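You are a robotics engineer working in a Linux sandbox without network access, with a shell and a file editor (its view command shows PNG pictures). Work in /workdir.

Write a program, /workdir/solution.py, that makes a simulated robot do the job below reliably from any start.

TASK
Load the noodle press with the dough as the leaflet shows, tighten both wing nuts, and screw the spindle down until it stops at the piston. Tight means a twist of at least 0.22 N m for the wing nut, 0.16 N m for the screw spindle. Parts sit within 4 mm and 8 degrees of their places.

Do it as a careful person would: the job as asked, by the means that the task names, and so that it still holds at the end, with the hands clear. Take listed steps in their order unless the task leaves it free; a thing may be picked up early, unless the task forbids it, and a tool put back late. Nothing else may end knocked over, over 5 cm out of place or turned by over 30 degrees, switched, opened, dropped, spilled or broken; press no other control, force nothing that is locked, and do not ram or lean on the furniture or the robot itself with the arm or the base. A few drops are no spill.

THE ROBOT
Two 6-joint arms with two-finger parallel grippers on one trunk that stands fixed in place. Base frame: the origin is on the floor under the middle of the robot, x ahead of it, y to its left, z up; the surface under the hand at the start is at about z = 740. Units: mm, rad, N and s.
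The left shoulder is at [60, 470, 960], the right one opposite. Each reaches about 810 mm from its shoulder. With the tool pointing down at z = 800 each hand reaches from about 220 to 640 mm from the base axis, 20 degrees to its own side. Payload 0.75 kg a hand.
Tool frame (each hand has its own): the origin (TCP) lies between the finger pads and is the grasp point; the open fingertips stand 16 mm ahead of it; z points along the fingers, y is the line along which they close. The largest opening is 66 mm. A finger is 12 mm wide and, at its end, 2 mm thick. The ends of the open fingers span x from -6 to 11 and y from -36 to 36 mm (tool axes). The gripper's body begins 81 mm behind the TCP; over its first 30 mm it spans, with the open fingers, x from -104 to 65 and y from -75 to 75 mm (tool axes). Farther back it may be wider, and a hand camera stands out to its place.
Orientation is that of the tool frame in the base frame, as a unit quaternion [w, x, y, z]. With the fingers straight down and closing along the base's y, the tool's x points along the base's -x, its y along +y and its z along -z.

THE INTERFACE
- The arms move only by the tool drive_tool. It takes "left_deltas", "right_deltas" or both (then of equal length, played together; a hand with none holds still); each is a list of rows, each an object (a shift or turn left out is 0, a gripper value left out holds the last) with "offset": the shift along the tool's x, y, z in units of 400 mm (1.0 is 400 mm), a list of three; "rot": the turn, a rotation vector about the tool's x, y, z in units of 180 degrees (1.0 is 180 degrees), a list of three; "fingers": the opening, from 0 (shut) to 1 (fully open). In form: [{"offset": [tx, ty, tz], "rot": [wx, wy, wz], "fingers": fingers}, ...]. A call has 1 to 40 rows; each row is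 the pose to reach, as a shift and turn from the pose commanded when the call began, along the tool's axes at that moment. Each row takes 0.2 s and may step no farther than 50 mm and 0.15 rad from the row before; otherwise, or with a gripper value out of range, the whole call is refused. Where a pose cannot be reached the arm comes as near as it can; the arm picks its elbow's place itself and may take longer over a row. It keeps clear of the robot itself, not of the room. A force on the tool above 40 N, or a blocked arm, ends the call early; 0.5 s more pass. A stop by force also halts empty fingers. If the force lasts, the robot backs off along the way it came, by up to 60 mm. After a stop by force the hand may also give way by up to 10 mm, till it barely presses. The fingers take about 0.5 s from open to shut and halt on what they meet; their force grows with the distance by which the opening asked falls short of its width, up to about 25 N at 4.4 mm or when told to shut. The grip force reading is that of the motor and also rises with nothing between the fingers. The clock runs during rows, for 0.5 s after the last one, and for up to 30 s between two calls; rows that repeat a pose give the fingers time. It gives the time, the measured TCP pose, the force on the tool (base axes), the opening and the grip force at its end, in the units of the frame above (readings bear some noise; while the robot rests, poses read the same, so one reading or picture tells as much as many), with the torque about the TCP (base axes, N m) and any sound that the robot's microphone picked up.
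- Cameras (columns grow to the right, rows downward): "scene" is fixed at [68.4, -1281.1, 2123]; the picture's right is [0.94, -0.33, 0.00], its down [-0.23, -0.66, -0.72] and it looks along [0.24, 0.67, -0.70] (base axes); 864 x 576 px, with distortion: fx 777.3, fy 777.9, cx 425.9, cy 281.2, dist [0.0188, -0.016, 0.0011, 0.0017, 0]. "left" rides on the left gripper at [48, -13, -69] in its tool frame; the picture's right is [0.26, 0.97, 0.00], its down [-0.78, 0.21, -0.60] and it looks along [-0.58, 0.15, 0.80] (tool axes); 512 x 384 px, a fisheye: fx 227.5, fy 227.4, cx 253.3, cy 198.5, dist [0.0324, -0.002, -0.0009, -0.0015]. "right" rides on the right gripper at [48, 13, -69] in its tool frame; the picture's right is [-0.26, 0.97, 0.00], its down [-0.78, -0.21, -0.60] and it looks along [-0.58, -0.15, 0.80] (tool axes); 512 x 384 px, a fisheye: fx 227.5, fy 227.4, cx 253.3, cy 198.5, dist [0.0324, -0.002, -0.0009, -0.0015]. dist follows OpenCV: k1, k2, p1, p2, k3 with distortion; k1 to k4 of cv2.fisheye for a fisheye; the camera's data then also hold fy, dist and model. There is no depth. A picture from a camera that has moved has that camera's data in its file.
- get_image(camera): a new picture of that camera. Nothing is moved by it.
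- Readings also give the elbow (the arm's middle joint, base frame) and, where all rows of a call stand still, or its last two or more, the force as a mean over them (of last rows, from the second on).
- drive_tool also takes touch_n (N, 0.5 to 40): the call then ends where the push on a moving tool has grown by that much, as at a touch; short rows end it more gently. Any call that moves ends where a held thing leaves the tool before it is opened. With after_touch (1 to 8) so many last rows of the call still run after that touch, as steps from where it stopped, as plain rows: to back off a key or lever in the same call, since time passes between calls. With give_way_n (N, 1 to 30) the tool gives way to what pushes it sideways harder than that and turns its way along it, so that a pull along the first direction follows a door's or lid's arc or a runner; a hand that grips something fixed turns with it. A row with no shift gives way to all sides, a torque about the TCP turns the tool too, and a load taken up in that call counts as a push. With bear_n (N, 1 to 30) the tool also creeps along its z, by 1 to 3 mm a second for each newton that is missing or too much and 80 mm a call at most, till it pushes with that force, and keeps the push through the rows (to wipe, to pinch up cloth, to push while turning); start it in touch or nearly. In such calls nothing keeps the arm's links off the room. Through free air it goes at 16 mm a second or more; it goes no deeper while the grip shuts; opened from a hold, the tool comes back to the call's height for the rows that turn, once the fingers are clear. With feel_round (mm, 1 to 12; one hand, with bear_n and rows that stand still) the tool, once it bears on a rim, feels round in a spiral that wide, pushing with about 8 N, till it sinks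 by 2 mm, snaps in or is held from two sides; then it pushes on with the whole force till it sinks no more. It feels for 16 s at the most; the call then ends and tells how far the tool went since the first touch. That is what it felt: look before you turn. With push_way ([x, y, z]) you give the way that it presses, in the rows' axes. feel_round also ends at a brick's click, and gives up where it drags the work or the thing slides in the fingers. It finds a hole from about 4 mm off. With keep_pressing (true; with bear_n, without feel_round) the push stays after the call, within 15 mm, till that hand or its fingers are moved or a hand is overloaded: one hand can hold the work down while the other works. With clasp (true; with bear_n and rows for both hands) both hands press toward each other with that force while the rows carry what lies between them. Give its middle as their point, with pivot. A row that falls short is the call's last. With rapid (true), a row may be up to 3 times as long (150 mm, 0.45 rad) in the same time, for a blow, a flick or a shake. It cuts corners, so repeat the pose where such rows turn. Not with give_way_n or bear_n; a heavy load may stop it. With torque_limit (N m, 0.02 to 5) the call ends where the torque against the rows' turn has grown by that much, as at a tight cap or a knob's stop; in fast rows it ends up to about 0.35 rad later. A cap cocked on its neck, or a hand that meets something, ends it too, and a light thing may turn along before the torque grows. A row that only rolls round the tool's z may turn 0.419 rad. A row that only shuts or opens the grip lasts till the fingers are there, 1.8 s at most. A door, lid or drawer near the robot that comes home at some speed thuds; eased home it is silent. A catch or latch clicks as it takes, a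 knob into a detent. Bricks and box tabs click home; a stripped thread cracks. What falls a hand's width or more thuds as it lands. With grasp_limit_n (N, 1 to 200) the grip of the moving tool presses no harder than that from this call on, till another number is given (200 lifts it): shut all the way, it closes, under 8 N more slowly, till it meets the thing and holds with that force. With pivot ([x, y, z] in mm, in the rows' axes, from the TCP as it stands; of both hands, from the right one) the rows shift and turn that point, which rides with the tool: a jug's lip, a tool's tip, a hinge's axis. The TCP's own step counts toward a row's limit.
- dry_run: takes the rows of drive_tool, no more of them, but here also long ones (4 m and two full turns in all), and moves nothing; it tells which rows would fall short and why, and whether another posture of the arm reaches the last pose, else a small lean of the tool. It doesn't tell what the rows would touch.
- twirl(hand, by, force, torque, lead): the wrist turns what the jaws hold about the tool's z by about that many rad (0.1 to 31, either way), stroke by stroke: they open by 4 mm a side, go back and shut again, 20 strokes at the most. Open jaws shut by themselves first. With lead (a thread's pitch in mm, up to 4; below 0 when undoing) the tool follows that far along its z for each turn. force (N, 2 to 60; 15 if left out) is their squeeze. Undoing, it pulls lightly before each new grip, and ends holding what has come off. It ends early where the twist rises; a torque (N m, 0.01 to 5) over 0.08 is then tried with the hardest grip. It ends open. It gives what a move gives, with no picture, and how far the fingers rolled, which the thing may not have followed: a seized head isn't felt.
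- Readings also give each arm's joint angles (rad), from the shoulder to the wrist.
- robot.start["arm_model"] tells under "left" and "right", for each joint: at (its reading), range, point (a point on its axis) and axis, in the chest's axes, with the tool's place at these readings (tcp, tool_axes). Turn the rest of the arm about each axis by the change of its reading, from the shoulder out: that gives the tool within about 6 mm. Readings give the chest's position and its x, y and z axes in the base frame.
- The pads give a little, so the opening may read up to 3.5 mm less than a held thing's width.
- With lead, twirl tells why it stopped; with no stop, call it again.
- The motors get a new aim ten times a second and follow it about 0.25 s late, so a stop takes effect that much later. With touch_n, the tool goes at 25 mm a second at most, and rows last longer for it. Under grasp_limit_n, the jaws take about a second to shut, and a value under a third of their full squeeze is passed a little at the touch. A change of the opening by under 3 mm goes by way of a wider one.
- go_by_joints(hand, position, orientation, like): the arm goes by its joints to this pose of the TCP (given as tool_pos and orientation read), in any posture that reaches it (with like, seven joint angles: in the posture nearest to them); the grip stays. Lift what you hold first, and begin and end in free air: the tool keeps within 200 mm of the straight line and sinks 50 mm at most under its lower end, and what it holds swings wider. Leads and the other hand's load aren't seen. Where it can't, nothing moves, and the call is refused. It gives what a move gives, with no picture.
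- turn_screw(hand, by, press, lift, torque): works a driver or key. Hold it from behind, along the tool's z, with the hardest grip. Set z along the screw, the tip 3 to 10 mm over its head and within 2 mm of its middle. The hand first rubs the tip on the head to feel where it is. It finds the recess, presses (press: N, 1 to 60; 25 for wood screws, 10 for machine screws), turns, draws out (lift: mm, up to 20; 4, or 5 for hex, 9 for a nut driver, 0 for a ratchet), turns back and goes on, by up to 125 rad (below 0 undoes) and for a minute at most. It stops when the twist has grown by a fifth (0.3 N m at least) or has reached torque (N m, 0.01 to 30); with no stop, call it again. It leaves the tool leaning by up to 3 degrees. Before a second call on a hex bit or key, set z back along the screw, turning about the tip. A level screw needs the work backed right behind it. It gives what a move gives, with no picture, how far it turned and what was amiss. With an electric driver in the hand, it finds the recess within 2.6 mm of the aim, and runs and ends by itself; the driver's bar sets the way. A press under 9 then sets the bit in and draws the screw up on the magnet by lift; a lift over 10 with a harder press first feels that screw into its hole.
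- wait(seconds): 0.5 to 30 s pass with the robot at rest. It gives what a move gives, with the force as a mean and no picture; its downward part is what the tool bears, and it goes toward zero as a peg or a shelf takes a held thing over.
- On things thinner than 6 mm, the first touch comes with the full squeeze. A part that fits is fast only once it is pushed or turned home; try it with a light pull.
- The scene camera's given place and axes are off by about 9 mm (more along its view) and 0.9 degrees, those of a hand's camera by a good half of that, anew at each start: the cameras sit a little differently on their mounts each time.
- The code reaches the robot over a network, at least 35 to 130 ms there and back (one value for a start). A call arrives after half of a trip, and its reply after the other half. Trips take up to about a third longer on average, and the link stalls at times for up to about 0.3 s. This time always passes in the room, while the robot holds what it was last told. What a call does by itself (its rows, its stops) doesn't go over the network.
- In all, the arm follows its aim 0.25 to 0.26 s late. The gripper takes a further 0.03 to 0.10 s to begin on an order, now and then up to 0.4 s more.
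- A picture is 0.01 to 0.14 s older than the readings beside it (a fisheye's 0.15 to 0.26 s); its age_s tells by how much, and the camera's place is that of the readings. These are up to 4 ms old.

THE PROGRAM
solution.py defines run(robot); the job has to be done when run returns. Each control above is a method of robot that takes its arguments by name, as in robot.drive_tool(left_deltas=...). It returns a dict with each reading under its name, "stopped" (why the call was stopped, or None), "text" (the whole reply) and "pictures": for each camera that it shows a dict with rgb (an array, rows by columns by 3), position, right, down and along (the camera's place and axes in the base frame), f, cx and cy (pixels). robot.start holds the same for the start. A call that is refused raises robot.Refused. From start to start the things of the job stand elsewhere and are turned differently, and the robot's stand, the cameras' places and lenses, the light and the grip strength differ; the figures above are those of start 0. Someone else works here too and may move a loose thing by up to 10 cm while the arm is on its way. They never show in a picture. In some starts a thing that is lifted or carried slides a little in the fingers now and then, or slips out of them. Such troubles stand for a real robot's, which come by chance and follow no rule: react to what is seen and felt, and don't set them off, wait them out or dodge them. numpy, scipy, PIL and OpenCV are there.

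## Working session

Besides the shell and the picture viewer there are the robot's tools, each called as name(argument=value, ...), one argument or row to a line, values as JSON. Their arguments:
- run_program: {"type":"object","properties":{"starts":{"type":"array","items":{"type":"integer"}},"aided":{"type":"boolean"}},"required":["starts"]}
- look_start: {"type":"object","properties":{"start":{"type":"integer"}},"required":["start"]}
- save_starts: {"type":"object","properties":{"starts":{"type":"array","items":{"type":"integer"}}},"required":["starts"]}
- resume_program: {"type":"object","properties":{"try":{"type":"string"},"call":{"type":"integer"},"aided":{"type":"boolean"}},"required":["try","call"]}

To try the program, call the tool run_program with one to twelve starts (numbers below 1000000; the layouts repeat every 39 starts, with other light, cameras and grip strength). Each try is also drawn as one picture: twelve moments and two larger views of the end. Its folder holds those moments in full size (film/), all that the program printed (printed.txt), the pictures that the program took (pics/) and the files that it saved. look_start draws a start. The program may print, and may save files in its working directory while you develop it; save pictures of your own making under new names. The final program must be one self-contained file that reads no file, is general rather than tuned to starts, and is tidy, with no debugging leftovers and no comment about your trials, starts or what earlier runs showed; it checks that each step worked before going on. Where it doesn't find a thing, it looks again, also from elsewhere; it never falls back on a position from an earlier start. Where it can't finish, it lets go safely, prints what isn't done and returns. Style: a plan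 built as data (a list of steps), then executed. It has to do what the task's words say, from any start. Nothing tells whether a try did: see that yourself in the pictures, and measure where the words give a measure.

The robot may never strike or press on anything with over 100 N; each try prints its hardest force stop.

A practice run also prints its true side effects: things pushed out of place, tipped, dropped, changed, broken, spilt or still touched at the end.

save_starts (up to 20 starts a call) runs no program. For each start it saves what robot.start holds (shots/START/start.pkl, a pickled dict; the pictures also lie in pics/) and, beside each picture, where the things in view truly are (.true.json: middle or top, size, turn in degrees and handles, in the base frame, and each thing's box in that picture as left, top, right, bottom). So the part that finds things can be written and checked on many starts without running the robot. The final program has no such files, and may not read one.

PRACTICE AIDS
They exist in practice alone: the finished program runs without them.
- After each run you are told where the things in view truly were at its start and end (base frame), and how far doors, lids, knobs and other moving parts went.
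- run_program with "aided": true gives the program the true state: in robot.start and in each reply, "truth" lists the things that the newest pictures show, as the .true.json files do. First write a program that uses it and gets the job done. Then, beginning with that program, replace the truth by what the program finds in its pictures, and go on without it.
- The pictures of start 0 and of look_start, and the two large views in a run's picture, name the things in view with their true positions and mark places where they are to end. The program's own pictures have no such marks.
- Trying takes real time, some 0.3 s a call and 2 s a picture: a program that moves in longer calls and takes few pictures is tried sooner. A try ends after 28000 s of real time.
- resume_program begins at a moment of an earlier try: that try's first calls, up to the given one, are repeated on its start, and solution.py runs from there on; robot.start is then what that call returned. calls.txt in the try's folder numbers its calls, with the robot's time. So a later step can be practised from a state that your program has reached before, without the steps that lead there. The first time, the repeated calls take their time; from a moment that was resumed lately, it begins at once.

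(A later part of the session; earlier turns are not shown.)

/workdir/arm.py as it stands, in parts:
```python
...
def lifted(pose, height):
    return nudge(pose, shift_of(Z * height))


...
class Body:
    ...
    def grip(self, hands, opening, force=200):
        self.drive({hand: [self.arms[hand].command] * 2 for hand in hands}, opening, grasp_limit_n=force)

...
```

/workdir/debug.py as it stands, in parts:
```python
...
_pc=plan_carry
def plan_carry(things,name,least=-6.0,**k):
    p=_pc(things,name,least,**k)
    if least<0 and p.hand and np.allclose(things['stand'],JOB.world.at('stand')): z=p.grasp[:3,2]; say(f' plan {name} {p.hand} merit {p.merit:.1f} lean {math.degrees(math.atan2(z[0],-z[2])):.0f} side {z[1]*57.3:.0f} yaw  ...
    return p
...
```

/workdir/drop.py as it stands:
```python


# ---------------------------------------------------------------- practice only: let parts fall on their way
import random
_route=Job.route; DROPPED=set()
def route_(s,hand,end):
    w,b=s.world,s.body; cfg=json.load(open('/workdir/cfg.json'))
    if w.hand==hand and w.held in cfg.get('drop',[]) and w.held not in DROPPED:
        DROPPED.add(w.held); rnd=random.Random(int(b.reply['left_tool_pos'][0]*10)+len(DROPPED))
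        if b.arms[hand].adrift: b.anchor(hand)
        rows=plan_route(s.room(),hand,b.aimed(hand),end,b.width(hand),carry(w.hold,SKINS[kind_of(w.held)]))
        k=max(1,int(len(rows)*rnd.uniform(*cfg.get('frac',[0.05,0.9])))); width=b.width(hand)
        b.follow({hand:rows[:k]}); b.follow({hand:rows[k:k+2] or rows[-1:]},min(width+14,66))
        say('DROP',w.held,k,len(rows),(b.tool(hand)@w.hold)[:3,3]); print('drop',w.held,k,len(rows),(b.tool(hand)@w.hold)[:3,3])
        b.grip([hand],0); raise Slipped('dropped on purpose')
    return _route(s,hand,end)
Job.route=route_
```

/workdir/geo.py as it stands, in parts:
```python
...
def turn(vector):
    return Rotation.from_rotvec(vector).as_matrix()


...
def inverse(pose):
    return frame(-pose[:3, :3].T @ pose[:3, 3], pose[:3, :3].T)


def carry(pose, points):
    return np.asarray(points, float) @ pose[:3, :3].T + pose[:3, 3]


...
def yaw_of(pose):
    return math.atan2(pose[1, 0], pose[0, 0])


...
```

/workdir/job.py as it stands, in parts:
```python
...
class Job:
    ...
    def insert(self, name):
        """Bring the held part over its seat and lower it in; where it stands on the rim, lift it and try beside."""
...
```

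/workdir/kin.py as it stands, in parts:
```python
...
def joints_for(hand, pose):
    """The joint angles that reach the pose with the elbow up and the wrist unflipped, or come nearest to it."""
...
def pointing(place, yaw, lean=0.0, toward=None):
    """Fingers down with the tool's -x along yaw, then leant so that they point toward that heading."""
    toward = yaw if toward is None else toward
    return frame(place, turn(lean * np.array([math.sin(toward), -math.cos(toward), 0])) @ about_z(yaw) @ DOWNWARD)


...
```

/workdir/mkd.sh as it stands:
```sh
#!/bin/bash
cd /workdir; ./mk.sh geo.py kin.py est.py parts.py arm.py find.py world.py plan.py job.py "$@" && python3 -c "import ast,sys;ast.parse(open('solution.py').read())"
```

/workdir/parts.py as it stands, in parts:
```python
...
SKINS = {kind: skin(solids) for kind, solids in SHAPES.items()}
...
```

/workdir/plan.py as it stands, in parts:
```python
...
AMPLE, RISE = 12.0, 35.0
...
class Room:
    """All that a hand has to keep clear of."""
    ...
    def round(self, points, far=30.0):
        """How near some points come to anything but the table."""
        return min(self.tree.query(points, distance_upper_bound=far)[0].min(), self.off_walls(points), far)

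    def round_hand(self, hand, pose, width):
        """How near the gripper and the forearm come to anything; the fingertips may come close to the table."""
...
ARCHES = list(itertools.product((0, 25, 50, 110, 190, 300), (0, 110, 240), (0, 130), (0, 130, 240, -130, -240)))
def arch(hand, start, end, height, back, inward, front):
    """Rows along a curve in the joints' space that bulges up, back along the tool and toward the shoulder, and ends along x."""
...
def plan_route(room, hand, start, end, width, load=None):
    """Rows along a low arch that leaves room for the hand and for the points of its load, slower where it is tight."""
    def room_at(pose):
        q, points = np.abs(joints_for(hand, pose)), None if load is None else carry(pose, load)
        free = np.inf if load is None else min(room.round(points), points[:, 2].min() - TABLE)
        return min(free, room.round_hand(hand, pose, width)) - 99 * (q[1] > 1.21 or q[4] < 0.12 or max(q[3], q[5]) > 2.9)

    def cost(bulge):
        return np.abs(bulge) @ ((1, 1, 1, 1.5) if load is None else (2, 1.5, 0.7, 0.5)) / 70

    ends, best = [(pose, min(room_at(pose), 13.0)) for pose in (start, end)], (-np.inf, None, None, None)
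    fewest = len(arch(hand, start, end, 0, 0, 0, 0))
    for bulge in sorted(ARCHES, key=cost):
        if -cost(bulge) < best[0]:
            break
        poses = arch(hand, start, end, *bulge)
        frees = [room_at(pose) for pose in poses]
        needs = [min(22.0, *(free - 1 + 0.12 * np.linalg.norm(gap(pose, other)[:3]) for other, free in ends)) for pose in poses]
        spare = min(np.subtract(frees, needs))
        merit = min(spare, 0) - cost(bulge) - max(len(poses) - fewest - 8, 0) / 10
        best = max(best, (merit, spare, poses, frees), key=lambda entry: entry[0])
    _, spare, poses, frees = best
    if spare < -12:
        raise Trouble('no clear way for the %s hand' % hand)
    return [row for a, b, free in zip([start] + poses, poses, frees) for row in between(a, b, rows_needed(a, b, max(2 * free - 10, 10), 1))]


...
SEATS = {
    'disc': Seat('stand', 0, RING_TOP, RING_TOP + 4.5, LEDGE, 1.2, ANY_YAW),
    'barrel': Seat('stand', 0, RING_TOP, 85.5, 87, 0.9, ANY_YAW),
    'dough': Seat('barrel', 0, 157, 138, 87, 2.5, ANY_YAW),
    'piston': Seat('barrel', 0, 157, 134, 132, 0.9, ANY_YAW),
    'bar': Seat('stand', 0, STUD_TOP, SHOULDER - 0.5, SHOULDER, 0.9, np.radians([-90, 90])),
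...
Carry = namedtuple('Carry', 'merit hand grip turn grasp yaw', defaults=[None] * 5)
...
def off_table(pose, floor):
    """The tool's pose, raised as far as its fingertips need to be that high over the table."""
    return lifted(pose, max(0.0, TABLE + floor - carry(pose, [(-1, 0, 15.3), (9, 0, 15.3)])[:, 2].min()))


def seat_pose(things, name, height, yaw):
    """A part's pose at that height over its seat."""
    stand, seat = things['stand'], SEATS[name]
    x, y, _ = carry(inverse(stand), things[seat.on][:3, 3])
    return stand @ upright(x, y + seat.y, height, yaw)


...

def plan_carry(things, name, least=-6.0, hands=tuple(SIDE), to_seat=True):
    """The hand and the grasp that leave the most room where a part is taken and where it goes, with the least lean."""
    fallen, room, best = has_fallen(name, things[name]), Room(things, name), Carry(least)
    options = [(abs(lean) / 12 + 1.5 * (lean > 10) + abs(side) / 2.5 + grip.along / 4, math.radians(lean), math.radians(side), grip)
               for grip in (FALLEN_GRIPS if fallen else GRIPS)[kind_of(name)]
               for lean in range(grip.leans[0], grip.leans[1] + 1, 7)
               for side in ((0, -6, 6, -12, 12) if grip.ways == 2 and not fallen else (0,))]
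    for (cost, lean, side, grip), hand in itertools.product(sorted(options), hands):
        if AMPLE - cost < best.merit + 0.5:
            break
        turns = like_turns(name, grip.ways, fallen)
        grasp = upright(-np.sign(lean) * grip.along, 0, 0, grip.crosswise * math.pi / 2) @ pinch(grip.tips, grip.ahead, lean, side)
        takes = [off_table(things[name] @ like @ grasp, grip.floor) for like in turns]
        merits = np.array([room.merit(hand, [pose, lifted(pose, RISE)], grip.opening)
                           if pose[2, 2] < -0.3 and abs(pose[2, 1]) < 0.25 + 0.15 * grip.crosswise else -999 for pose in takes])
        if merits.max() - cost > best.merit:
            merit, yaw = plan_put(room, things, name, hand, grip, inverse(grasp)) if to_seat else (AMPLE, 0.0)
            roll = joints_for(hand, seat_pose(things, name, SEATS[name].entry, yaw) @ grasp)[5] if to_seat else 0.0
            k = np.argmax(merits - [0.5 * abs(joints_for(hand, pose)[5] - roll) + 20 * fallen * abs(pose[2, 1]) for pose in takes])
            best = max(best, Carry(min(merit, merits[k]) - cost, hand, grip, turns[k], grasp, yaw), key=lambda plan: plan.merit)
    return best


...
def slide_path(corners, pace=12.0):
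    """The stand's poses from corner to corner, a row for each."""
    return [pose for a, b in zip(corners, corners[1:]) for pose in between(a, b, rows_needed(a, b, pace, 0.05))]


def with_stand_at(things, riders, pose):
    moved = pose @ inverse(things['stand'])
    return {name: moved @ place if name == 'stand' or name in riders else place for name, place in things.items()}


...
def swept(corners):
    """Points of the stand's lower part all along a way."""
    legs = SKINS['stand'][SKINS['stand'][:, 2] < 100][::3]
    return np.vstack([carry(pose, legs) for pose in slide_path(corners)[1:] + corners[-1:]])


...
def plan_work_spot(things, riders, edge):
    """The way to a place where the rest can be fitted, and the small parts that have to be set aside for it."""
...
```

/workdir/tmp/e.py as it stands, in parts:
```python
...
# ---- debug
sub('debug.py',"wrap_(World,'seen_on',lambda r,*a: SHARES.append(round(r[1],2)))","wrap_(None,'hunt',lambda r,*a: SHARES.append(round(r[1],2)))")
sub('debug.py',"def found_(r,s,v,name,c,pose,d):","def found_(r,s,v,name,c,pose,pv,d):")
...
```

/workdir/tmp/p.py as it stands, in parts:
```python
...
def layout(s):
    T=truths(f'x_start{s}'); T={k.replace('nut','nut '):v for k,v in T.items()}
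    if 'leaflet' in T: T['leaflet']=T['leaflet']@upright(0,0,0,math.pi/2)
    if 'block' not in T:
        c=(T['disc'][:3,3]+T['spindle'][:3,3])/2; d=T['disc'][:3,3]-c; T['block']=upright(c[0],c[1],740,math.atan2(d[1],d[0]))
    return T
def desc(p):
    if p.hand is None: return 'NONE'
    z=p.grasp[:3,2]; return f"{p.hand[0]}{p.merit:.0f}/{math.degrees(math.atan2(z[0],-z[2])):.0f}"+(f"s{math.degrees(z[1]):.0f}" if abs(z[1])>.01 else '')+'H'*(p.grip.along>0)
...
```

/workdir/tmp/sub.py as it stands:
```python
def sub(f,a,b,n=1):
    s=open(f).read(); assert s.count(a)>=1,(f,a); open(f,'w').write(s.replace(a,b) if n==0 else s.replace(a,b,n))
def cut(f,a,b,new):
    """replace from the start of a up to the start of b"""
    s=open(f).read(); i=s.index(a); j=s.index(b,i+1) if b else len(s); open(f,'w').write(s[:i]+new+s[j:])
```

```bash
cd /workdir && python3 - <<'E'
import sys,re; sys.path.insert(0,'tmp')
from sub import sub
sub('plan.py',"def plan_carry(things, name, least=-6.0,","def plan_carry(things, name, least=-12.0,")
sub('plan.py',"        if merits.max() - cost > best.merit:","        if merits.max() > max(best.merit + cost, 0):")
sub('plan.py',"""            best = max(best, Carry(min(merit, merits[k]) - cost, hand, grip, turns[k], grasp, yaw), key=lambda plan: plan.merit)""",
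"""            if min(merit, merits[k]) > max(best.merit + cost, 0):
                best = Carry(min(merit, merits[k]) - cost, hand, grip, turns[k], grasp, yaw)""")
sub('debug.py',"def plan_carry(things,name,least=-6.0,**k):","def plan_carry(things,name,least=-12.0,**k):")
E
cat > tmp/r32.py <<'E'
import sys; sys.path.insert(0,'/workdir'); sys.path.insert(0,'/workdir/tmp')
from p import *
np.set_printoptions(precision=2,suppress=True,linewidth=200)
T=layout(32); print({k:(v[:2,3].round(),round(yaw_of(v)*57.3)) for k,v in T.items()})
R_=['disc','barrel','dough','piston']
for n in R_: T[n]=seat_pose(T,n,SEATS[n].rest,0)
c,bl=plan_work_spot(T,R_,T['stand'][0,3]-234); T=with_stand_at(T,R_,c[-1]); print(c[-1][:2,3])
n='bar'; p=plan_carry(T,n); print(desc(p)); take=off_table(T[n]@p.turn@p.grasp,p.grip.floor); put=seat_pose(T,n,SEATS[n].entry+25,p.yaw)@p.grasp; park=pointing((330,-380,1050),0)
print(joints_for('right',park),joints_for('right',lifted(take,RISE)),joints_for('right',put))
for a,b,load,room in ((park,lifted(take,RISE),None,Room(T)),(lifted(take,RISE),put,carry(inverse(p.grasp),SKINS[n]),Room(T,n))):
    try: print(len(plan_route(room,'right',a,b,40,load)))
    except Trouble as e: print(e); print(np.array([joints_for('right',q) for q in arch('right',a,b,110,0,0,0)])[::3])
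E
python3 tmp/r32.py
```

```text
{'disc': (array([644., 332.]), 60), 'barrel': (array([322., 331.]), -21), 'dough': (array([457., 269.]), -10), 'piston': (array([398., -13.]), 92), 'bar': (array([ 507., -153.]), 124), 'nut 1': (array([ 350., -146.]), -142), 'nut 2': (array([ 337., -227.]), 100), 'spindle': (array([615., 280.]), -30), 'stand': (array([520., 120.]), 0), 'saucer': (array([420., 440.]), 90), 'block': (array([629., 306.]), -120)}
[ 440. -120.]
r6/-42
[ 0.32 -0.25  1.87  0.    1.52  0.32] [0.36 1.04 0.95 0.72 1.41 1.12] [0.47 0.41 1.41 0.76 1.24 1.56]
17
no clear way for the right hand
[[0.36 1.04 0.92 0.72 1.43 1.14]
 [0.36 0.97 0.76 0.74 1.59 1.31]
 [0.38 0.84 0.69 0.76 1.69 1.51]
 [0.45 0.49 1.09 0.75 1.47 1.67]
 [0.47 0.41 1.41 0.76 1.24 1.56]]
```

```bash
cd /workdir && cat >> tmp/r32.py <<'E'
res=[]
for bl in ARCHES:
    P=arch('right',a,b,*bl); f=[(room.round(carry(q,load)),room.round_hand('right',q,40)) for q in P]; res.append((min(map(min,f)),bl,len(P),np.array(f).T.round()))
for r in sorted(res,key=lambda r:-r[0])[:3]: print(r)
print(room.round(carry(a,load)),room.round_hand('right',a,40),a[:3,2],(a@inverse(p.grasp))[:3,3])
E
python3 tmp/r32.py | tail -12
```

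```text
[[0.36 1.04 0.92 0.72 1.43 1.14]
 [0.36 0.97 0.76 0.74 1.59 1.31]
 [0.38 0.84 0.69 0.76 1.69 1.51]
 [0.45 0.49 1.09 0.75 1.47 1.67]
 [0.47 0.41 1.41 0.76 1.24 1.56]]
(np.float64(4.3790881414798655), (0, 240, 130, -240), 17, array([[10.,  4.,  5., 19., 28., 30., 30., 30., 30., 30., 30., 30., 30., 30., 30., 30., 25.],
       [15., 20., 25., 25., 25., 25., 25., 25., 25., 25., 25., 25., 25., 25., 25., 25., 25.]]))
(np.float64(3.608446445733081), (0, 240, 130, -130), 18, array([[10.,  4.,  4., 18., 25., 30., 30., 30., 30., 30., 30., 30., 30., 30., 30., 30., 30., 25.],
       [15., 20., 25., 25., 25., 25., 25., 25., 25., 25., 25., 25., 25., 25., 25., 25., 25., 25.]]))
(np.float64(3.4665356471626967), (0, 240, 130, 130), 19, array([[10.,  4.,  3., 10., 14., 25., 30., 30., 30., 30., 30., 30., 30., 30., 30., 30., 30., 30., 25.],
       [15., 20., 25., 25., 25., 25., 25., 25., 25., 25., 25., 25., 25., 25., 25., 25., 25., 25., 25.]]))
11.619596282975234 12.52267083035478 [-0.37  0.55 -0.74] [ 507. -153.  775.]
```

```bash
cd /workdir && python3 - <<'E'
import sys,re; sys.path.insert(0,'tmp')
from sub import sub
sub('plan.py','''    """Points of the stand's lower part all along a way."""
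    legs = SKINS['stand'][SKINS['stand'][:, 2] < 100][::3]
    return np.vstack([carry(pose, legs) for pose in slide_path(corners)[1:] + corners[-1:]])''',
'''    """Points of the stand's lower part all along a way, and of the table under it at the end."""
    legs = SKINS['stand'][SKINS['stand'][:, 2] < 100][::3]
    return np.vstack([carry(pose, legs) for pose in slide_path(corners)[1:]] + [carry(corners[-1], legs * [1, 1, 0.1])])''')
sub('plan.py',"    if spare < -12:\n","    if spare < -12 and min(frees) < 5:\n")
sub('plan.py',"    fewest = len(arch(","    fewest = len(arch(")
E
(python3 tmp/p.py $(seq 0 2 38) > tmp/pa.txt 2>&1 & python3 tmp/p.py $(seq 1 2 38) > tmp/pb.txt 2>&1; wait) ; cat tmp/pa.txt tmp/pb.txt | sort -n | sed -E 's/\([0-9,-]+\)//g' | cut -c1-175
```

```text
0 l4/-49 l6/-21 l8/-35 r7/-42 | 2 -140,-120,0 | r12/0 r11/0 r9/-28 l6/35  t 3 1 0
1 l4/-49 l10/-14 l9/-14 r8/-28 | 2 -100,-100,0 | r12/0 r11/-7 r12/0 l8/-42  t 2 0 0
2 l4/-49 l6/-21 l8/-35 l8/-35 | 2 -120,-120,0 | r12/0 r11/-7 r12/0 l3/-43s9  t 3 3 1
3 l4/-49 l10/-14 l9/-14 l9/-28 [bar r12/0 [ 400. -400.]] | 2 -140,-160,0 | r12/0 r11/-7 r12/0 l8/-42  t 2 1 1
4 l4/-49 l10/-14 r11/7 r11/7 | 2 -60,-40,0 | r12/0 r11/-7 r12/0 l7/28  t 3 0 0
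5 l4/-49 l10/-14 l9/-14 l9/-14 | 2 -100,-100,0 | r10/-7 r11/-7 r12/0 l8/-35  t 2 0 0
6 l4/-49 l10/-14 l9/-14 r8/-28 | 2 -80,-100,14 | r10/-14 r11/0 r12/0 l8/-42  t 2 0 1
7 l4/-49 l10/-14 l9/-14 l9/-14 | 2 -100,-100,0 | r12/0 r11/-7 r12/0 l8/-35  t 2 0 0
8 l8/0 l12/0 l11/0 l11/0 | 2 -100,-120,0 | r12/0 r11/0 r12/0 l9/-21  t 2 0 0
9 l4/-49 l4/63 l9/-14 l9/-21 | 2 -100,-100,0 | r12/0 r11/-14 r12/0 l7/35  t 4 0 1
10 l4/-49 l10/-14 l9/-14 l9/-28 | 2 -140,-160,0 | r12/0 r9/-28 r12/0 l4/-49s4  t 2 1 1
11 l4/-49 l10/-14 l7/42 r8/-28 | 2 -80,-100,14 | r12/0 r11/0 r12/0 l7/-49  t 2 1 1
12 l4/-49 l10/-14 l9/-14 l9/-21 [bar r2/-7s12 [ 370. -400.]] | 2 -140,-160,0 | r12/0 r11/-7 r11/-7 l8/-35  t 3 2 1
13 l4/-49 l10/-14 l9/-14 l9/-21 [nut 1 r12/0 [ 370. -400.]] | 2 -140,-160,0 | r12/0 r11/-7 r12/0 l8/-35  t 3 1 0
14 l4/-49 l7/-21 l9/-14 r8/-28 | 2 -60,-120,14 | r7/0s6 r11/0 r12/0 l3/-36s10  t 3 5 1
15 l4/-49 r10/-14 l8/-35 r10/-14 | 2 -60,-80,0 | r12/0 r11/0 r12/0 l-5/-50s8H  t 2 7 1
16 S[  0.   0. -14.] l3/-49 r11/-7 r10/-21 r11/7 | 2 -60,-40,-14 | r12/0 r11/-7 r12/0 l7/-49  t 2 0 1
17 l7/0 l10/-14 l10/7 l10/7 | 2 -100,-60,14 | r12/0 r10/-21 r12/0 l10/-21  t 2 1 1
18 l3/-49 r6/-21 l7/-42 r9/-35 [nut 1 r12/0 [ 370. -400.]] | 2 -100,-100,0 | r10/-14 r11/0 r12/0 l7/-56  t 2 2 1
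19 l3/-49 r6/-21 r8/-35 r9/-35 | 2 -100,-100,0 | r12/0 r11/-14 r12/0 l7/-56  t 2 0 1
20 l7/0 l11/7 l10/7 l10/-14 | 2 -80,-80,0 | r12/0 r11/-7 r12/0 l9/-28  t 2 0 1
21 l4/-49 r11/7 l9/-21 r10/-7 | 2 -60,-40,0 | r12/0 r11/-7 r12/0 l9/-35  t 3 0 1
22 l4/-49 l10/-14 l9/-14 r8/-28 | 2 -100,-100,0 | r12/0 r11/-7 r12/0 l8/-35  t 2 0 0
23 l7/0 l11/7 l10/7 l10/-7 | 2 -120,-140,0 | r12/0 r9/-7 r5/0s-12 l9/-28  t 2 0 1
24 l7/0 l11/7 l10/7 l10/-7 | 2 -120,-140,0 | r12/0 r11/-7 r12/0 l9/-35  t 2 0 0
25 l3/-49 l2/49 l7/-42 r9/-35 | 2 -100,-100,0 | r12/0 r11/0 r12/0 l7/-56  t 3 0 1
26 l8/0 l12/0 l10/-14 l9/-35 [nut 1 r12/0 [ 370. -400.]] | 2 -100,-200,0 | r11/0 r11/-7 r12/0 l8/-35  t 2 2 0
27 S[  0.   0. -14.] l2/-49 r5/63 r10/-21 r10/-14 | 2 -80,-60,0 | r12/0 r8/0s6 r12/0 l1/-57s7  t 3 7 1
28 l4/-49 l10/-14 l9/-21 l9/-14 | 2 -100,-100,0 | r12/0 r8/0s6 r12/0 l8/-35  t 2 0 1
29 l3/-49 l5/63 l7/-42 r6/-49 [nut 1 r11/0 [ 400. -400.]] [bar r3/-14s12 [ 460. -460.]] | 2 -140,-160,0 | r12/0 r11/0 r12/0 l6/-56  t 3 12 1
30 l7/0 l11/7 l10/7 r7/-42 | 2 -140,-140,0 | r12/0 r9/-28 r12/0 l9/-28  t 2 1 0
31 l4/-49 l10/-14 l9/-14 l9/-14 | 2 -120,-80,14 | r12/0 r10/-14 r12/0 l9/-28  t 3 1 1
32 l4/7 l11/7 l10/7 l10/-14 [bar r12/0 [ 370. -400.]] | 2 -80,-240,14 | r12/0 r7/-14s6 r12/0 l6/-56  t 2 2 1
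33 l4/-49 l6/-21 l8/-35 l8/-35 | 2 -120,-120,0 | r6/-7s-6 r8/0s6 r12/0 l7/-49  t 3 0 1
34 l4/-49 l4/63 l8/-35 l7/-49 | 2 -140,-200,0 | r10/-21 r7/-14s6 r12/0 l7/-56  t 2 0 1
35 l3/-49 l4/63 l7/-42 l7/-42 | 2 -140,-160,0 | r12/0 r9/-28 r12/0 l6/-63  t 2 0 1
36 l4/-49 l10/-14 l9/-14 r8/-28 | 2 -140,-80,0 | r12/0 r9/7 r12/0 l9/-28  t 2 2 1
37 l7/0 l11/7 l10/7 l9/-21 | 2 -40,-200,0 | r11/-7 r10/0 r11/-7 l4/-49s4  t 2 2 1
38 l3/-49 r6/-21 l7/-42 r9/-35 | 2 -100,-100,0 | r7/-14s6 r11/0 r12/0 l7/-56  t 2 0 1
```

```bash
cd /workdir && ./mkd.sh debug.py && echo '{"last":15}' > cfg.json
```

```text
(no output)
```

run_program(
  starts=[121,85,88,89,92,93,94,96,105,109,110,114],
  aided=true,
)

```text
start 121: the program ran to its end; ended at 949 s after 513 calls; force stops 0; side effects: none; picture: runs/039_start121/film.png
truly, at the start (base frame, mm): noodle disc middle [559.0, 244.0, 782.0], turned 63.0 degrees; press barrel middle [441.0, 329.0, 775.0], turned -95.0 degrees; rice dough roll middle [290.0, -57.0, 762.0], turned 172.0 degrees; piston middle [316.0, -261.0, 762.0], turned 74.0 degrees; bridge bar middle [461.0, -399.0, 750.0], turned 159.0 degrees; wing nut middle [515.0, -182.0, 752.0], turned -90.0 degrees; wing nut middle [362.0, -321.0, 752.0], turned 179.0 degrees; screw spindle middle [531.0, 190.0, 786.0], turned -27.0 degrees; press stand middle [444.0, -30.0, 844.0], turned -90.0 degrees; steel saucer middle [320.0, 290.0, 745.0], turned 90.0 degrees; parts block middle [545.0, 217.0, 760.0], turned -117.0 degrees
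truly, at the end (base frame, mm): press barrel middle [419.0, -31.0, 862.0], turned -126.0 degrees; piston middle [419.0, -32.0, 894.0], turned 93.0 degrees; bridge bar middle [419.0, -31.0, 931.0], turned -87.0 degrees; wing nut middle [423.0, -89.0, 947.0], turned -142.0 degrees; wing nut middle [416.0, 27.0, 947.0], turned 146.0 degrees; screw spindle middle [419.0, -31.0, 963.0], turned -92.0 degrees; steel saucer middle [320.0, 290.0, 745.0], turned 90.0 degrees; parts block middle [544.0, 217.0, 760.0], turned -118.0 degrees; press stand middle [444.0, -29.0, 844.0], turned -87.0 degrees; leaflet middle [673.0, -210.0, 873.0], turned -85.0 degrees
0@0 1@4 2@33 3@51 4@70 5@89 6@107 7@125 8@144 9@161 10@264 11@283 12@377 13@396 14@491 15@511 end@513 t949 cpu65 pics98

start 85: the program ran to its end; ended at 1043 s after 539 calls; force stops 0; side effects: none; picture: runs/039_start85/film.png
truly, at the start (base frame, mm): noodle disc middle [669.0, 189.0, 782.0], turned 80.0 degrees; press barrel middle [319.0, 46.0, 775.0], turned -153.0 degrees; rice dough roll middle [341.0, 171.0, 762.0], turned -100.0 degrees; piston middle [299.0, -62.0, 762.0], turned -105.0 degrees; bridge bar middle [566.0, -223.0, 750.0], turned 87.0 degrees; wing nut middle [492.0, -168.0, 752.0], turned 7.0 degrees; wing nut middle [435.0, -252.0, 752.0], turned 123.0 degrees; screw spindle middle [659.0, 130.0, 786.0], turned -10.0 degrees; press stand middle [494.0, 20.0, 844.0], turned -90.0 degrees; steel saucer middle [370.0, 340.0, 745.0], turned 90.0 degrees; parts block middle [664.0, 160.0, 760.0], turned -100.0 degrees
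truly, at the end (base frame, mm): press barrel middle [469.0, 21.0, 862.0], turned -141.0 degrees; piston middle [470.0, 20.0, 894.0], turned -3.0 degrees; bridge bar middle [468.0, 19.0, 931.0], turned 92.0 degrees; wing nut middle [467.0, 78.0, 947.0], turned -110.0 degrees; wing nut middle [471.0, -38.0, 947.0], turned -137.0 degrees; screw spindle middle [468.0, 19.0, 963.0], turned -50.0 degrees; steel saucer middle [370.0, 340.0, 745.0], turned 90.0 degrees
  #56 trouble: the barrel is not where it was
  #97 trouble: the stand is not where it was
0@0 1@4 2@33 3@51 4@79 5@124 6@144 7@164 8@183 9@202 10@295 11@314 12@405 13@425 14@517 15@537 end@539 t1043 cpu79 pics112

start 88: the program ran to its end; ended at 967 s after 494 calls; force stops 0; side effects: none; picture: runs/039_start88/film.png
truly, at the start (base frame, mm): noodle disc middle [698.0, 292.0, 782.0], turned 114.0 degrees; press barrel middle [337.0, 254.0, 775.0], turned 60.0 degrees; rice dough roll middle [434.0, 240.0, 762.0], turned 8.0 degrees; piston middle [375.0, -99.0, 762.0], turned -122.0 degrees; bridge bar middle [495.0, -201.0, 750.0], turned -2.0 degrees; wing nut middle [383.0, -204.0, 752.0], turned 158.0 degrees; wing nut middle [564.0, -269.0, 752.0], turned -142.0 degrees; screw spindle middle [722.0, 237.0, 786.0], turned 24.0 degrees; press stand middle [544.0, 70.0, 844.0], turned -90.0 degrees; steel saucer middle [420.0, 390.0, 745.0], turned 90.0 degrees
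truly, at the end (base frame, mm): press barrel middle [521.0, 72.0, 862.0], turned 51.0 degrees; piston middle [522.0, 72.0, 894.0], turned -75.0 degrees; bridge bar middle [519.0, 72.0, 931.0], turned 91.0 degrees; wing nut middle [519.0, 130.0, 947.0], turned -80.0 degrees; wing nut middle [520.0, 14.0, 947.0], turned -142.0 degrees; screw spindle middle [519.0, 72.0, 963.0], turned -50.0 degrees; press stand middle [544.0, 72.0, 844.0], turned -89.0 degrees
0@0 1@4 2@33 3@55 4@74 5@91 6@114 7@134 8@153 9@172 10@245 11@264 12@357 13@383 14@474 15@492 end@494 t967 cpu62 pics96

start 89: the program ran to its end; ended at 365 s after 100 calls; force stops 0; side effects: none; picture: runs/039_start89/film.png
truly, at the start (base frame, mm): noodle disc middle [532.0, 307.0, 782.0], turned 77.0 degrees; press barrel middle [325.0, 92.0, 775.0], turned -157.0 degrees; rice dough roll middle [645.0, 89.0, 762.0], turned 5.0 degrees; piston middle [382.0, -236.0, 762.0], turned 52.0 degrees; bridge bar middle [502.0, -243.0, 750.0], turned -33.0 degrees; wing nut middle [309.0, -189.0, 752.0], turned 142.0 degrees; wing nut middle [513.0, -333.0, 752.0], turned 100.0 degrees; screw spindle middle [518.0, 248.0, 786.0], turned -13.0 degrees; press stand middle [494.0, 20.0, 844.0], turned -90.0 degrees; steel saucer middle [370.0, 340.0, 745.0], turned 90.0 degrees; parts block middle [525.0, 278.0, 760.0], turned -103.0 degrees; leaflet middle [736.0, -184.0, 873.0], turned -79.0 degrees
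truly, at the end (base frame, mm): noodle disc middle [512.0, 280.0, 774.0], turned 97.0 degrees; press barrel middle [325.0, 92.0, 775.0], turned -157.0 degrees; rice dough roll middle [645.0, 89.0, 762.0], turned 5.0 degrees; piston middle [382.0, -236.0, 762.0], turned 52.0 degrees; bridge bar middle [502.0, -243.0, 750.0], turned -33.0 degrees; wing nut middle [309.0, -189.0, 752.0], turned 142.0 degrees; wing nut middle [513.0, -333.0, 752.0], turned 100.0 degrees; screw spindle middle [518.0, 248.0, 786.0], turned -13.0 degrees; steel saucer middle [370.0, 340.0, 745.0], turned 90.0 degrees; parts block middle [525.0, 278.0, 760.0], turned -103.0 degrees; press stand middle [494.0, 20.0, 844.0], turned -90.0 degrees
  #44 trouble: stopped in row 10 (left hand): the held thing left the tool; the commanded pose is now the measured one
  #55 trouble: the disc is not where it was
  #64 trouble: the disc is not where it was
  #73 trouble: the disc is not where it was
  #82 trouble: the disc is not where it was
  #91 trouble: the disc is not where it was
FAILED lay the disc in the ring the disc is not where it was
0@0 1@4 2@33 end@100 t365 cpu235 pics41

start 92: the program ran to its end; ended at 838 s after 459 calls; force stops 0; side effects: none; picture: runs/039_start92/film.png
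truly, at the start (base frame, mm): noodle disc middle [542.0, 307.0, 782.0], turned 65.0 degrees; press barrel middle [631.0, 148.0, 775.0], turned -167.0 degrees; rice dough roll middle [298.0, 231.0, 762.0], turned -134.0 degrees; piston middle [349.0, -181.0, 762.0], turned 144.0 degrees; bridge bar middle [296.0, -57.0, 750.0], turned -78.0 degrees; wing nut middle [350.0, -288.0, 752.0], turned 157.0 degrees; wing nut middle [402.0, -384.0, 752.0], turned 160.0 degrees; screw spindle middle [517.0, 253.0, 786.0], turned -25.0 degrees; press stand middle [494.0, 20.0, 844.0], turned -90.0 degrees; steel saucer middle [370.0, 340.0, 745.0], turned 90.0 degrees; parts block middle [530.0, 280.0, 760.0], turned -115.0 degrees
truly, at the end (base frame, mm): press barrel middle [386.0, -96.0, 862.0], turned -177.0 degrees; piston middle [386.0, -97.0, 894.0], turned -160.0 degrees; bridge bar middle [387.0, -97.0, 931.0], turned 90.0 degrees; wing nut middle [387.0, -38.0, 947.0], turned 54.0 degrees; wing nut middle [387.0, -154.0, 947.0], turned -140.0 degrees; screw spindle middle [407.0, -38.0, 748.0], turned 88.0 degrees; steel saucer middle [370.0, 340.0, 745.0], turned 90.0 degrees; parts block middle [534.0, 283.0, 760.0], turned -131.0 degrees; press stand middle [411.0, -96.0, 844.0], turned -90.0 degrees; leaflet middle [698.0, -376.0, 873.0], turned -105.0 degrees
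  #424 trouble: the spindle is not where it was
  #458 trouble: there is no room to take hold of the spindle
  #458 trouble: there is no room to take hold of the spindle
  #458 trouble: there is no room to take hold of the spindle
  #458 trouble: there is no room to take hold of the spindle
  #458 trouble: there is no room to take hold of the spindle
FAILED set the spindle into the bar there is no room to take hold of the spindle
0@0 1@4 2@33 3@54 4@73 5@92 6@111 7@130 8@149 9@170 10@268 11@287 12@378 end@459 t838 cpu69 pics105

start 93: the program ran to its end; ended at 907 s after 486 calls; force stops 0; side effects: none; picture: runs/039_start93/film.png
truly, at the start (base frame, mm): noodle disc middle [651.0, 116.0, 782.0], turned 99.0 degrees; press barrel middle [313.0, 89.0, 775.0], turned -159.0 degrees; rice dough roll middle [454.0, 427.0, 762.0], turned -39.0 degrees; piston middle [316.0, -275.0, 762.0], turned 4.0 degrees; bridge bar middle [531.0, -308.0, 750.0], turned -3.0 degrees; wing nut middle [443.0, -357.0, 752.0], turned 12.0 degrees; wing nut middle [301.0, -474.0, 752.0], turned -105.0 degrees; screw spindle middle [660.0, 56.0, 786.0], turned 9.0 degrees; press stand middle [494.0, -30.0, 844.0], turned -90.0 degrees; steel saucer middle [370.0, 290.0, 745.0], turned 90.0 degrees; parts block middle [655.0, 86.0, 760.0], turned -81.0 degrees
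truly, at the end (base frame, mm): press barrel middle [473.0, -32.0, 862.0], turned -178.0 degrees; piston middle [473.0, -33.0, 894.0], turned 145.0 degrees; bridge bar middle [473.0, -32.0, 931.0], turned 91.0 degrees; wing nut middle [473.0, 27.0, 947.0], turned -153.0 degrees; wing nut middle [474.0, -89.0, 947.0], turned -137.0 degrees; screw spindle middle [473.0, -32.0, 963.0], turned -39.0 degrees; steel saucer middle [370.0, 290.0, 745.0], turned 90.0 degrees; press stand middle [498.0, -31.0, 844.0], turned -89.0 degrees
0@0 1@4 2@33 3@49 4@67 5@85 6@104 7@123 8@142 9@160 10@242 11@263 12@351 13@372 14@464 15@484 end@486 t907 cpu68 pics95

start 94: the program ran to its end; ended at 1022 s after 550 calls; force stops 0; side effects: none; picture: runs/039_start94/film.png
truly, at the start (base frame, mm): noodle disc middle [550.0, 204.0, 782.0], turned 117.0 degrees; press barrel middle [343.0, -52.0, 775.0], turned 82.0 degrees; rice dough roll middle [333.0, 103.0, 762.0], turned 120.0 degrees; piston middle [327.0, -211.0, 762.0], turned 66.0 degrees; bridge bar middle [522.0, -355.0, 750.0], turned 117.0 degrees; wing nut middle [298.0, -321.0, 752.0], turned -8.0 degrees; wing nut middle [430.0, -317.0, 752.0], turned 55.0 degrees; screw spindle middle [576.0, 150.0, 786.0], turned 27.0 degrees; press stand middle [494.0, -80.0, 844.0], turned -90.0 degrees; steel saucer middle [370.0, 240.0, 745.0], turned 90.0 degrees; parts block middle [563.0, 177.0, 760.0], turned -63.0 degrees
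truly, at the end (base frame, mm): press barrel middle [467.0, -82.0, 862.0], turned 84.0 degrees; piston middle [467.0, -82.0, 894.0], turned -168.0 degrees; bridge bar middle [466.0, -81.0, 931.0], turned 93.0 degrees; wing nut middle [464.0, -24.0, 947.0], turned 65.0 degrees; wing nut middle [469.0, -139.0, 947.0], turned 41.0 degrees; screw spindle middle [466.0, -81.0, 963.0], turned -47.0 degrees; steel saucer middle [370.0, 240.0, 745.0], turned 90.0 degrees; press stand middle [491.0, -80.0, 844.0], turned -87.0 degrees; parts block middle [563.0, 178.0, 760.0], turned -63.0 degrees
  #409 trouble: the nut 2 does not sit right
0@0 1@4 2@33 3@71 4@91 5@109 6@127 7@145 8@164 9@191 10@288 11@306 12@412 13@432 14@528 15@548 end@550 t1022 cpu67 pics107

start 96: the program ran to its end; ended at 954 s after 496 calls; force stops 0; side effects: none; picture: runs/039_start96/film.png
truly, at the start (base frame, mm): noodle disc middle [634.0, 195.0, 782.0], turned 83.0 degrees; press barrel middle [355.0, -1.0, 775.0], turned -155.0 degrees; rice dough roll middle [538.0, 328.0, 762.0], turned -180.0 degrees; piston middle [507.0, -248.0, 762.0], turned -11.0 degrees; bridge bar middle [635.0, -307.0, 750.0], turned 128.0 degrees; wing nut middle [406.0, -159.0, 752.0], turned 102.0 degrees; wing nut middle [444.0, -304.0, 752.0], turned 47.0 degrees; screw spindle middle [627.0, 135.0, 786.0], turned -7.0 degrees; press stand middle [544.0, -30.0, 844.0], turned -90.0 degrees; steel saucer middle [420.0, 290.0, 745.0], turned 90.0 degrees
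truly, at the end (base frame, mm): press barrel middle [521.0, -33.0, 862.0], turned -158.0 degrees; piston middle [521.0, -33.0, 894.0], turned 0.0 degrees; bridge bar middle [521.0, -33.0, 931.0], turned -88.0 degrees; wing nut middle [523.0, -91.0, 947.0], turned -140.0 degrees; wing nut middle [519.0, 24.0, 947.0], turned 13.0 degrees; screw spindle middle [521.0, -33.0, 963.0], turned -96.0 degrees; steel saucer middle [420.0, 290.0, 745.0], turned 90.0 degrees
0@0 1@4 2@33 3@50 4@68 5@86 6@105 7@137 8@156 9@175 10@252 11@271 12@361 13@382 14@474 15@494 end@496 t954 cpu67 pics100

start 105: the program ran to its end; ended at 453 s after 236 calls; force stops 0; side effects: press nut is still touched; picture: runs/039_start105/film.png
truly, at the start (base frame, mm): noodle disc middle [605.0, 245.0, 782.0], turned 60.0 degrees; press barrel middle [426.0, 99.0, 775.0], turned -38.0 degrees; rice dough roll middle [381.0, -83.0, 762.0], turned -74.0 degrees; piston middle [385.0, -173.0, 762.0], turned 121.0 degrees; bridge bar middle [552.0, -508.0, 750.0], turned 152.0 degrees; wing nut middle [371.0, -293.0, 752.0], turned 33.0 degrees; wing nut middle [452.0, -322.0, 752.0], turned 42.0 degrees; screw spindle middle [575.0, 193.0, 786.0], turned -30.0 degrees; press stand middle [544.0, -80.0, 844.0], turned -90.0 degrees; steel saucer middle [420.0, 240.0, 745.0], turned 90.0 degrees
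truly, at the end (base frame, mm): press barrel middle [438.0, -141.0, 862.0], turned -53.0 degrees; piston middle [439.0, -142.0, 894.0], turned 142.0 degrees; bridge bar middle [437.0, -141.0, 931.0], turned -90.0 degrees; wing nut middle [323.0, -253.0, 984.0], turned 1.0 degrees; wing nut middle [452.0, -322.0, 752.0], turned 42.0 degrees; screw spindle middle [575.0, 193.0, 786.0], turned -30.0 degrees; press stand middle [462.0, -140.0, 844.0], turned -90.0 degrees; steel saucer middle [420.0, 240.0, 745.0], turned 90.0 degrees; parts block middle [590.0, 219.0, 760.0], turned -120.0 degrees
  #169 trouble: the nut 1 is not where it was
  #186 trouble: the nut 1 is not to be made out in the fingers
  #199 trouble: the nut 1 is not where it was
  #212 trouble: the nut 1 is not where it was
  #229 trouble: there is no free place for the nut 1
  #230 trouble: there is no free place for the nut 1
FAILED set the first wing nut on its stud there is no free place for the nut 1
  #231 trouble: there is no free place for the nut 1
  #232 trouble: there is no free place for the nut 1
  #233 trouble: there is no free place for the nut 1
  #234 trouble: there is no free place for the nut 1
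  #235 trouble: there is no free place for the nut 1
  #236 trouble: there is no free place for the nut 1
0@0 1@4 2@33 3@71 4@94 5@111 6@129 7@147 8@166 end@236 t453 cpu69 pics79

start 109: the program ran to its end; ended at 1054 s after 543 calls; force stops 0; side effects: none; picture: runs/039_start109/film.png
truly, at the start (base frame, mm): noodle disc middle [637.0, 231.0, 782.0], turned 94.0 degrees; press barrel middle [542.0, 176.0, 775.0], turned -4.0 degrees; rice dough roll middle [486.0, 429.0, 762.0], turned -175.0 degrees; piston middle [305.0, -117.0, 762.0], turned 90.0 degrees; bridge bar middle [485.0, -289.0, 750.0], turned -66.0 degrees; wing nut middle [369.0, -190.0, 752.0], turned 24.0 degrees; wing nut middle [308.0, -344.0, 752.0], turned 105.0 degrees; screw spindle middle [642.0, 171.0, 786.0], turned 4.0 degrees; press stand middle [494.0, 20.0, 844.0], turned -90.0 degrees; steel saucer middle [370.0, 340.0, 745.0], turned 90.0 degrees
truly, at the end (base frame, mm): press barrel middle [467.0, 21.0, 862.0], turned -22.0 degrees; piston middle [468.0, 21.0, 894.0], turned 102.0 degrees; bridge bar middle [467.0, 20.0, 931.0], turned -88.0 degrees; wing nut middle [466.0, 79.0, 947.0], turned 32.0 degrees; wing nut middle [469.0, -37.0, 947.0], turned 38.0 degrees; screw spindle middle [467.0, 20.0, 963.0], turned -46.0 degrees; steel saucer middle [370.0, 340.0, 745.0], turned 90.0 degrees; leaflet middle [702.0, -348.0, 873.0], turned -89.0 degrees
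  #65 trouble: stopped in row 5 (left hand): the held thing left the tool; the commanded pose is now the measured one
  #152 trouble: the bar is not where it was
0@0 1@4 2@33 3@53 4@90 5@109 6@127 7@147 8@177 9@195 10@285 11@304 12@393 13@416 14@507 15@541 end@543 t1054 cpu70 pics108

start 110: the program ran to its end; ended at 1012 s after 528 calls; force stops 0; side effects: none; picture: runs/039_start110/film.png
truly, at the start (base frame, mm): noodle disc middle [644.0, 332.0, 782.0], turned 60.0 degrees; press barrel middle [322.0, 331.0, 775.0], turned -21.0 degrees; rice dough roll middle [457.0, 269.0, 762.0], turned -10.0 degrees; piston middle [398.0, -13.0, 762.0], turned 92.0 degrees; bridge bar middle [507.0, -153.0, 750.0], turned 124.0 degrees; wing nut middle [350.0, -146.0, 752.0], turned -142.0 degrees; wing nut middle [337.0, -227.0, 752.0], turned 100.0 degrees; screw spindle middle [615.0, 280.0, 786.0], turned -30.0 degrees; press stand middle [544.0, 120.0, 844.0], turned -90.0 degrees; steel saucer middle [420.0, 440.0, 745.0], turned 90.0 degrees; parts block middle [629.0, 306.0, 760.0], turned -120.0 degrees
truly, at the end (base frame, mm): press barrel middle [520.0, 117.0, 862.0], turned -33.0 degrees; piston middle [520.0, 117.0, 894.0], turned 115.0 degrees; bridge bar middle [519.0, 118.0, 931.0], turned -87.0 degrees; wing nut middle [522.0, 59.0, 947.0], turned 103.0 degrees; wing nut middle [516.0, 175.0, 947.0], turned 73.0 degrees; screw spindle middle [519.0, 118.0, 963.0], turned -72.0 degrees; steel saucer middle [420.0, 440.0, 745.0], turned 90.0 degrees; press stand middle [543.0, 118.0, 844.0], turned -87.0 degrees; parts block middle [629.0, 306.0, 760.0], turned -120.0 degrees
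0@0 1@4 2@33 3@53 4@71 5@88 6@109 7@143 8@162 9@181 10@279 11@298 12@390 13@411 14@505 15@526 end@528 t1012 cpu67 pics101

start 114: the program ran to its end; ended at 949 s after 505 calls; force stops 0; side effects: none; picture: runs/039_start114/film.png
truly, at the start (base frame, mm): noodle disc middle [523.0, 251.0, 782.0], turned 91.0 degrees; press barrel middle [347.0, -52.0, 775.0], turned -53.0 degrees; rice dough roll middle [484.0, 385.0, 762.0], turned -49.0 degrees; piston middle [296.0, -188.0, 762.0], turned 164.0 degrees; bridge bar middle [462.0, -277.0, 750.0], turned 22.0 degrees; wing nut middle [434.0, -127.0, 752.0], turned 59.0 degrees; wing nut middle [348.0, -329.0, 752.0], turned -110.0 degrees; screw spindle middle [525.0, 191.0, 786.0], turned 1.0 degrees; press stand middle [494.0, 20.0, 844.0], turned -90.0 degrees; steel saucer middle [370.0, 340.0, 745.0], turned 90.0 degrees; parts block middle [524.0, 221.0, 760.0], turned -89.0 degrees; leaflet middle [685.0, -344.0, 873.0], turned -92.0 degrees
truly, at the end (base frame, mm): press barrel middle [469.0, 21.0, 862.0], turned -33.0 degrees; piston middle [469.0, 21.0, 894.0], turned 119.0 degrees; bridge bar middle [469.0, 20.0, 931.0], turned 91.0 degrees; wing nut middle [470.0, -38.0, 947.0], turned -144.0 degrees; wing nut middle [468.0, 78.0, 947.0], turned 138.0 degrees; screw spindle middle [469.0, 20.0, 963.0], turned -55.0 degrees; steel saucer middle [370.0, 340.0, 745.0], turned 90.0 degrees; parts block middle [523.0, 221.0, 760.0], turned -89.0 degrees; leaflet middle [685.0, -344.0, 873.0], turned -92.0 degrees
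0@0 1@4 2@33 3@49 4@68 5@88 6@110 7@130 8@152 9@172 10@264 11@283 12@369 13@389 14@484 15@503 end@505 t949 cpu64 pics99
```

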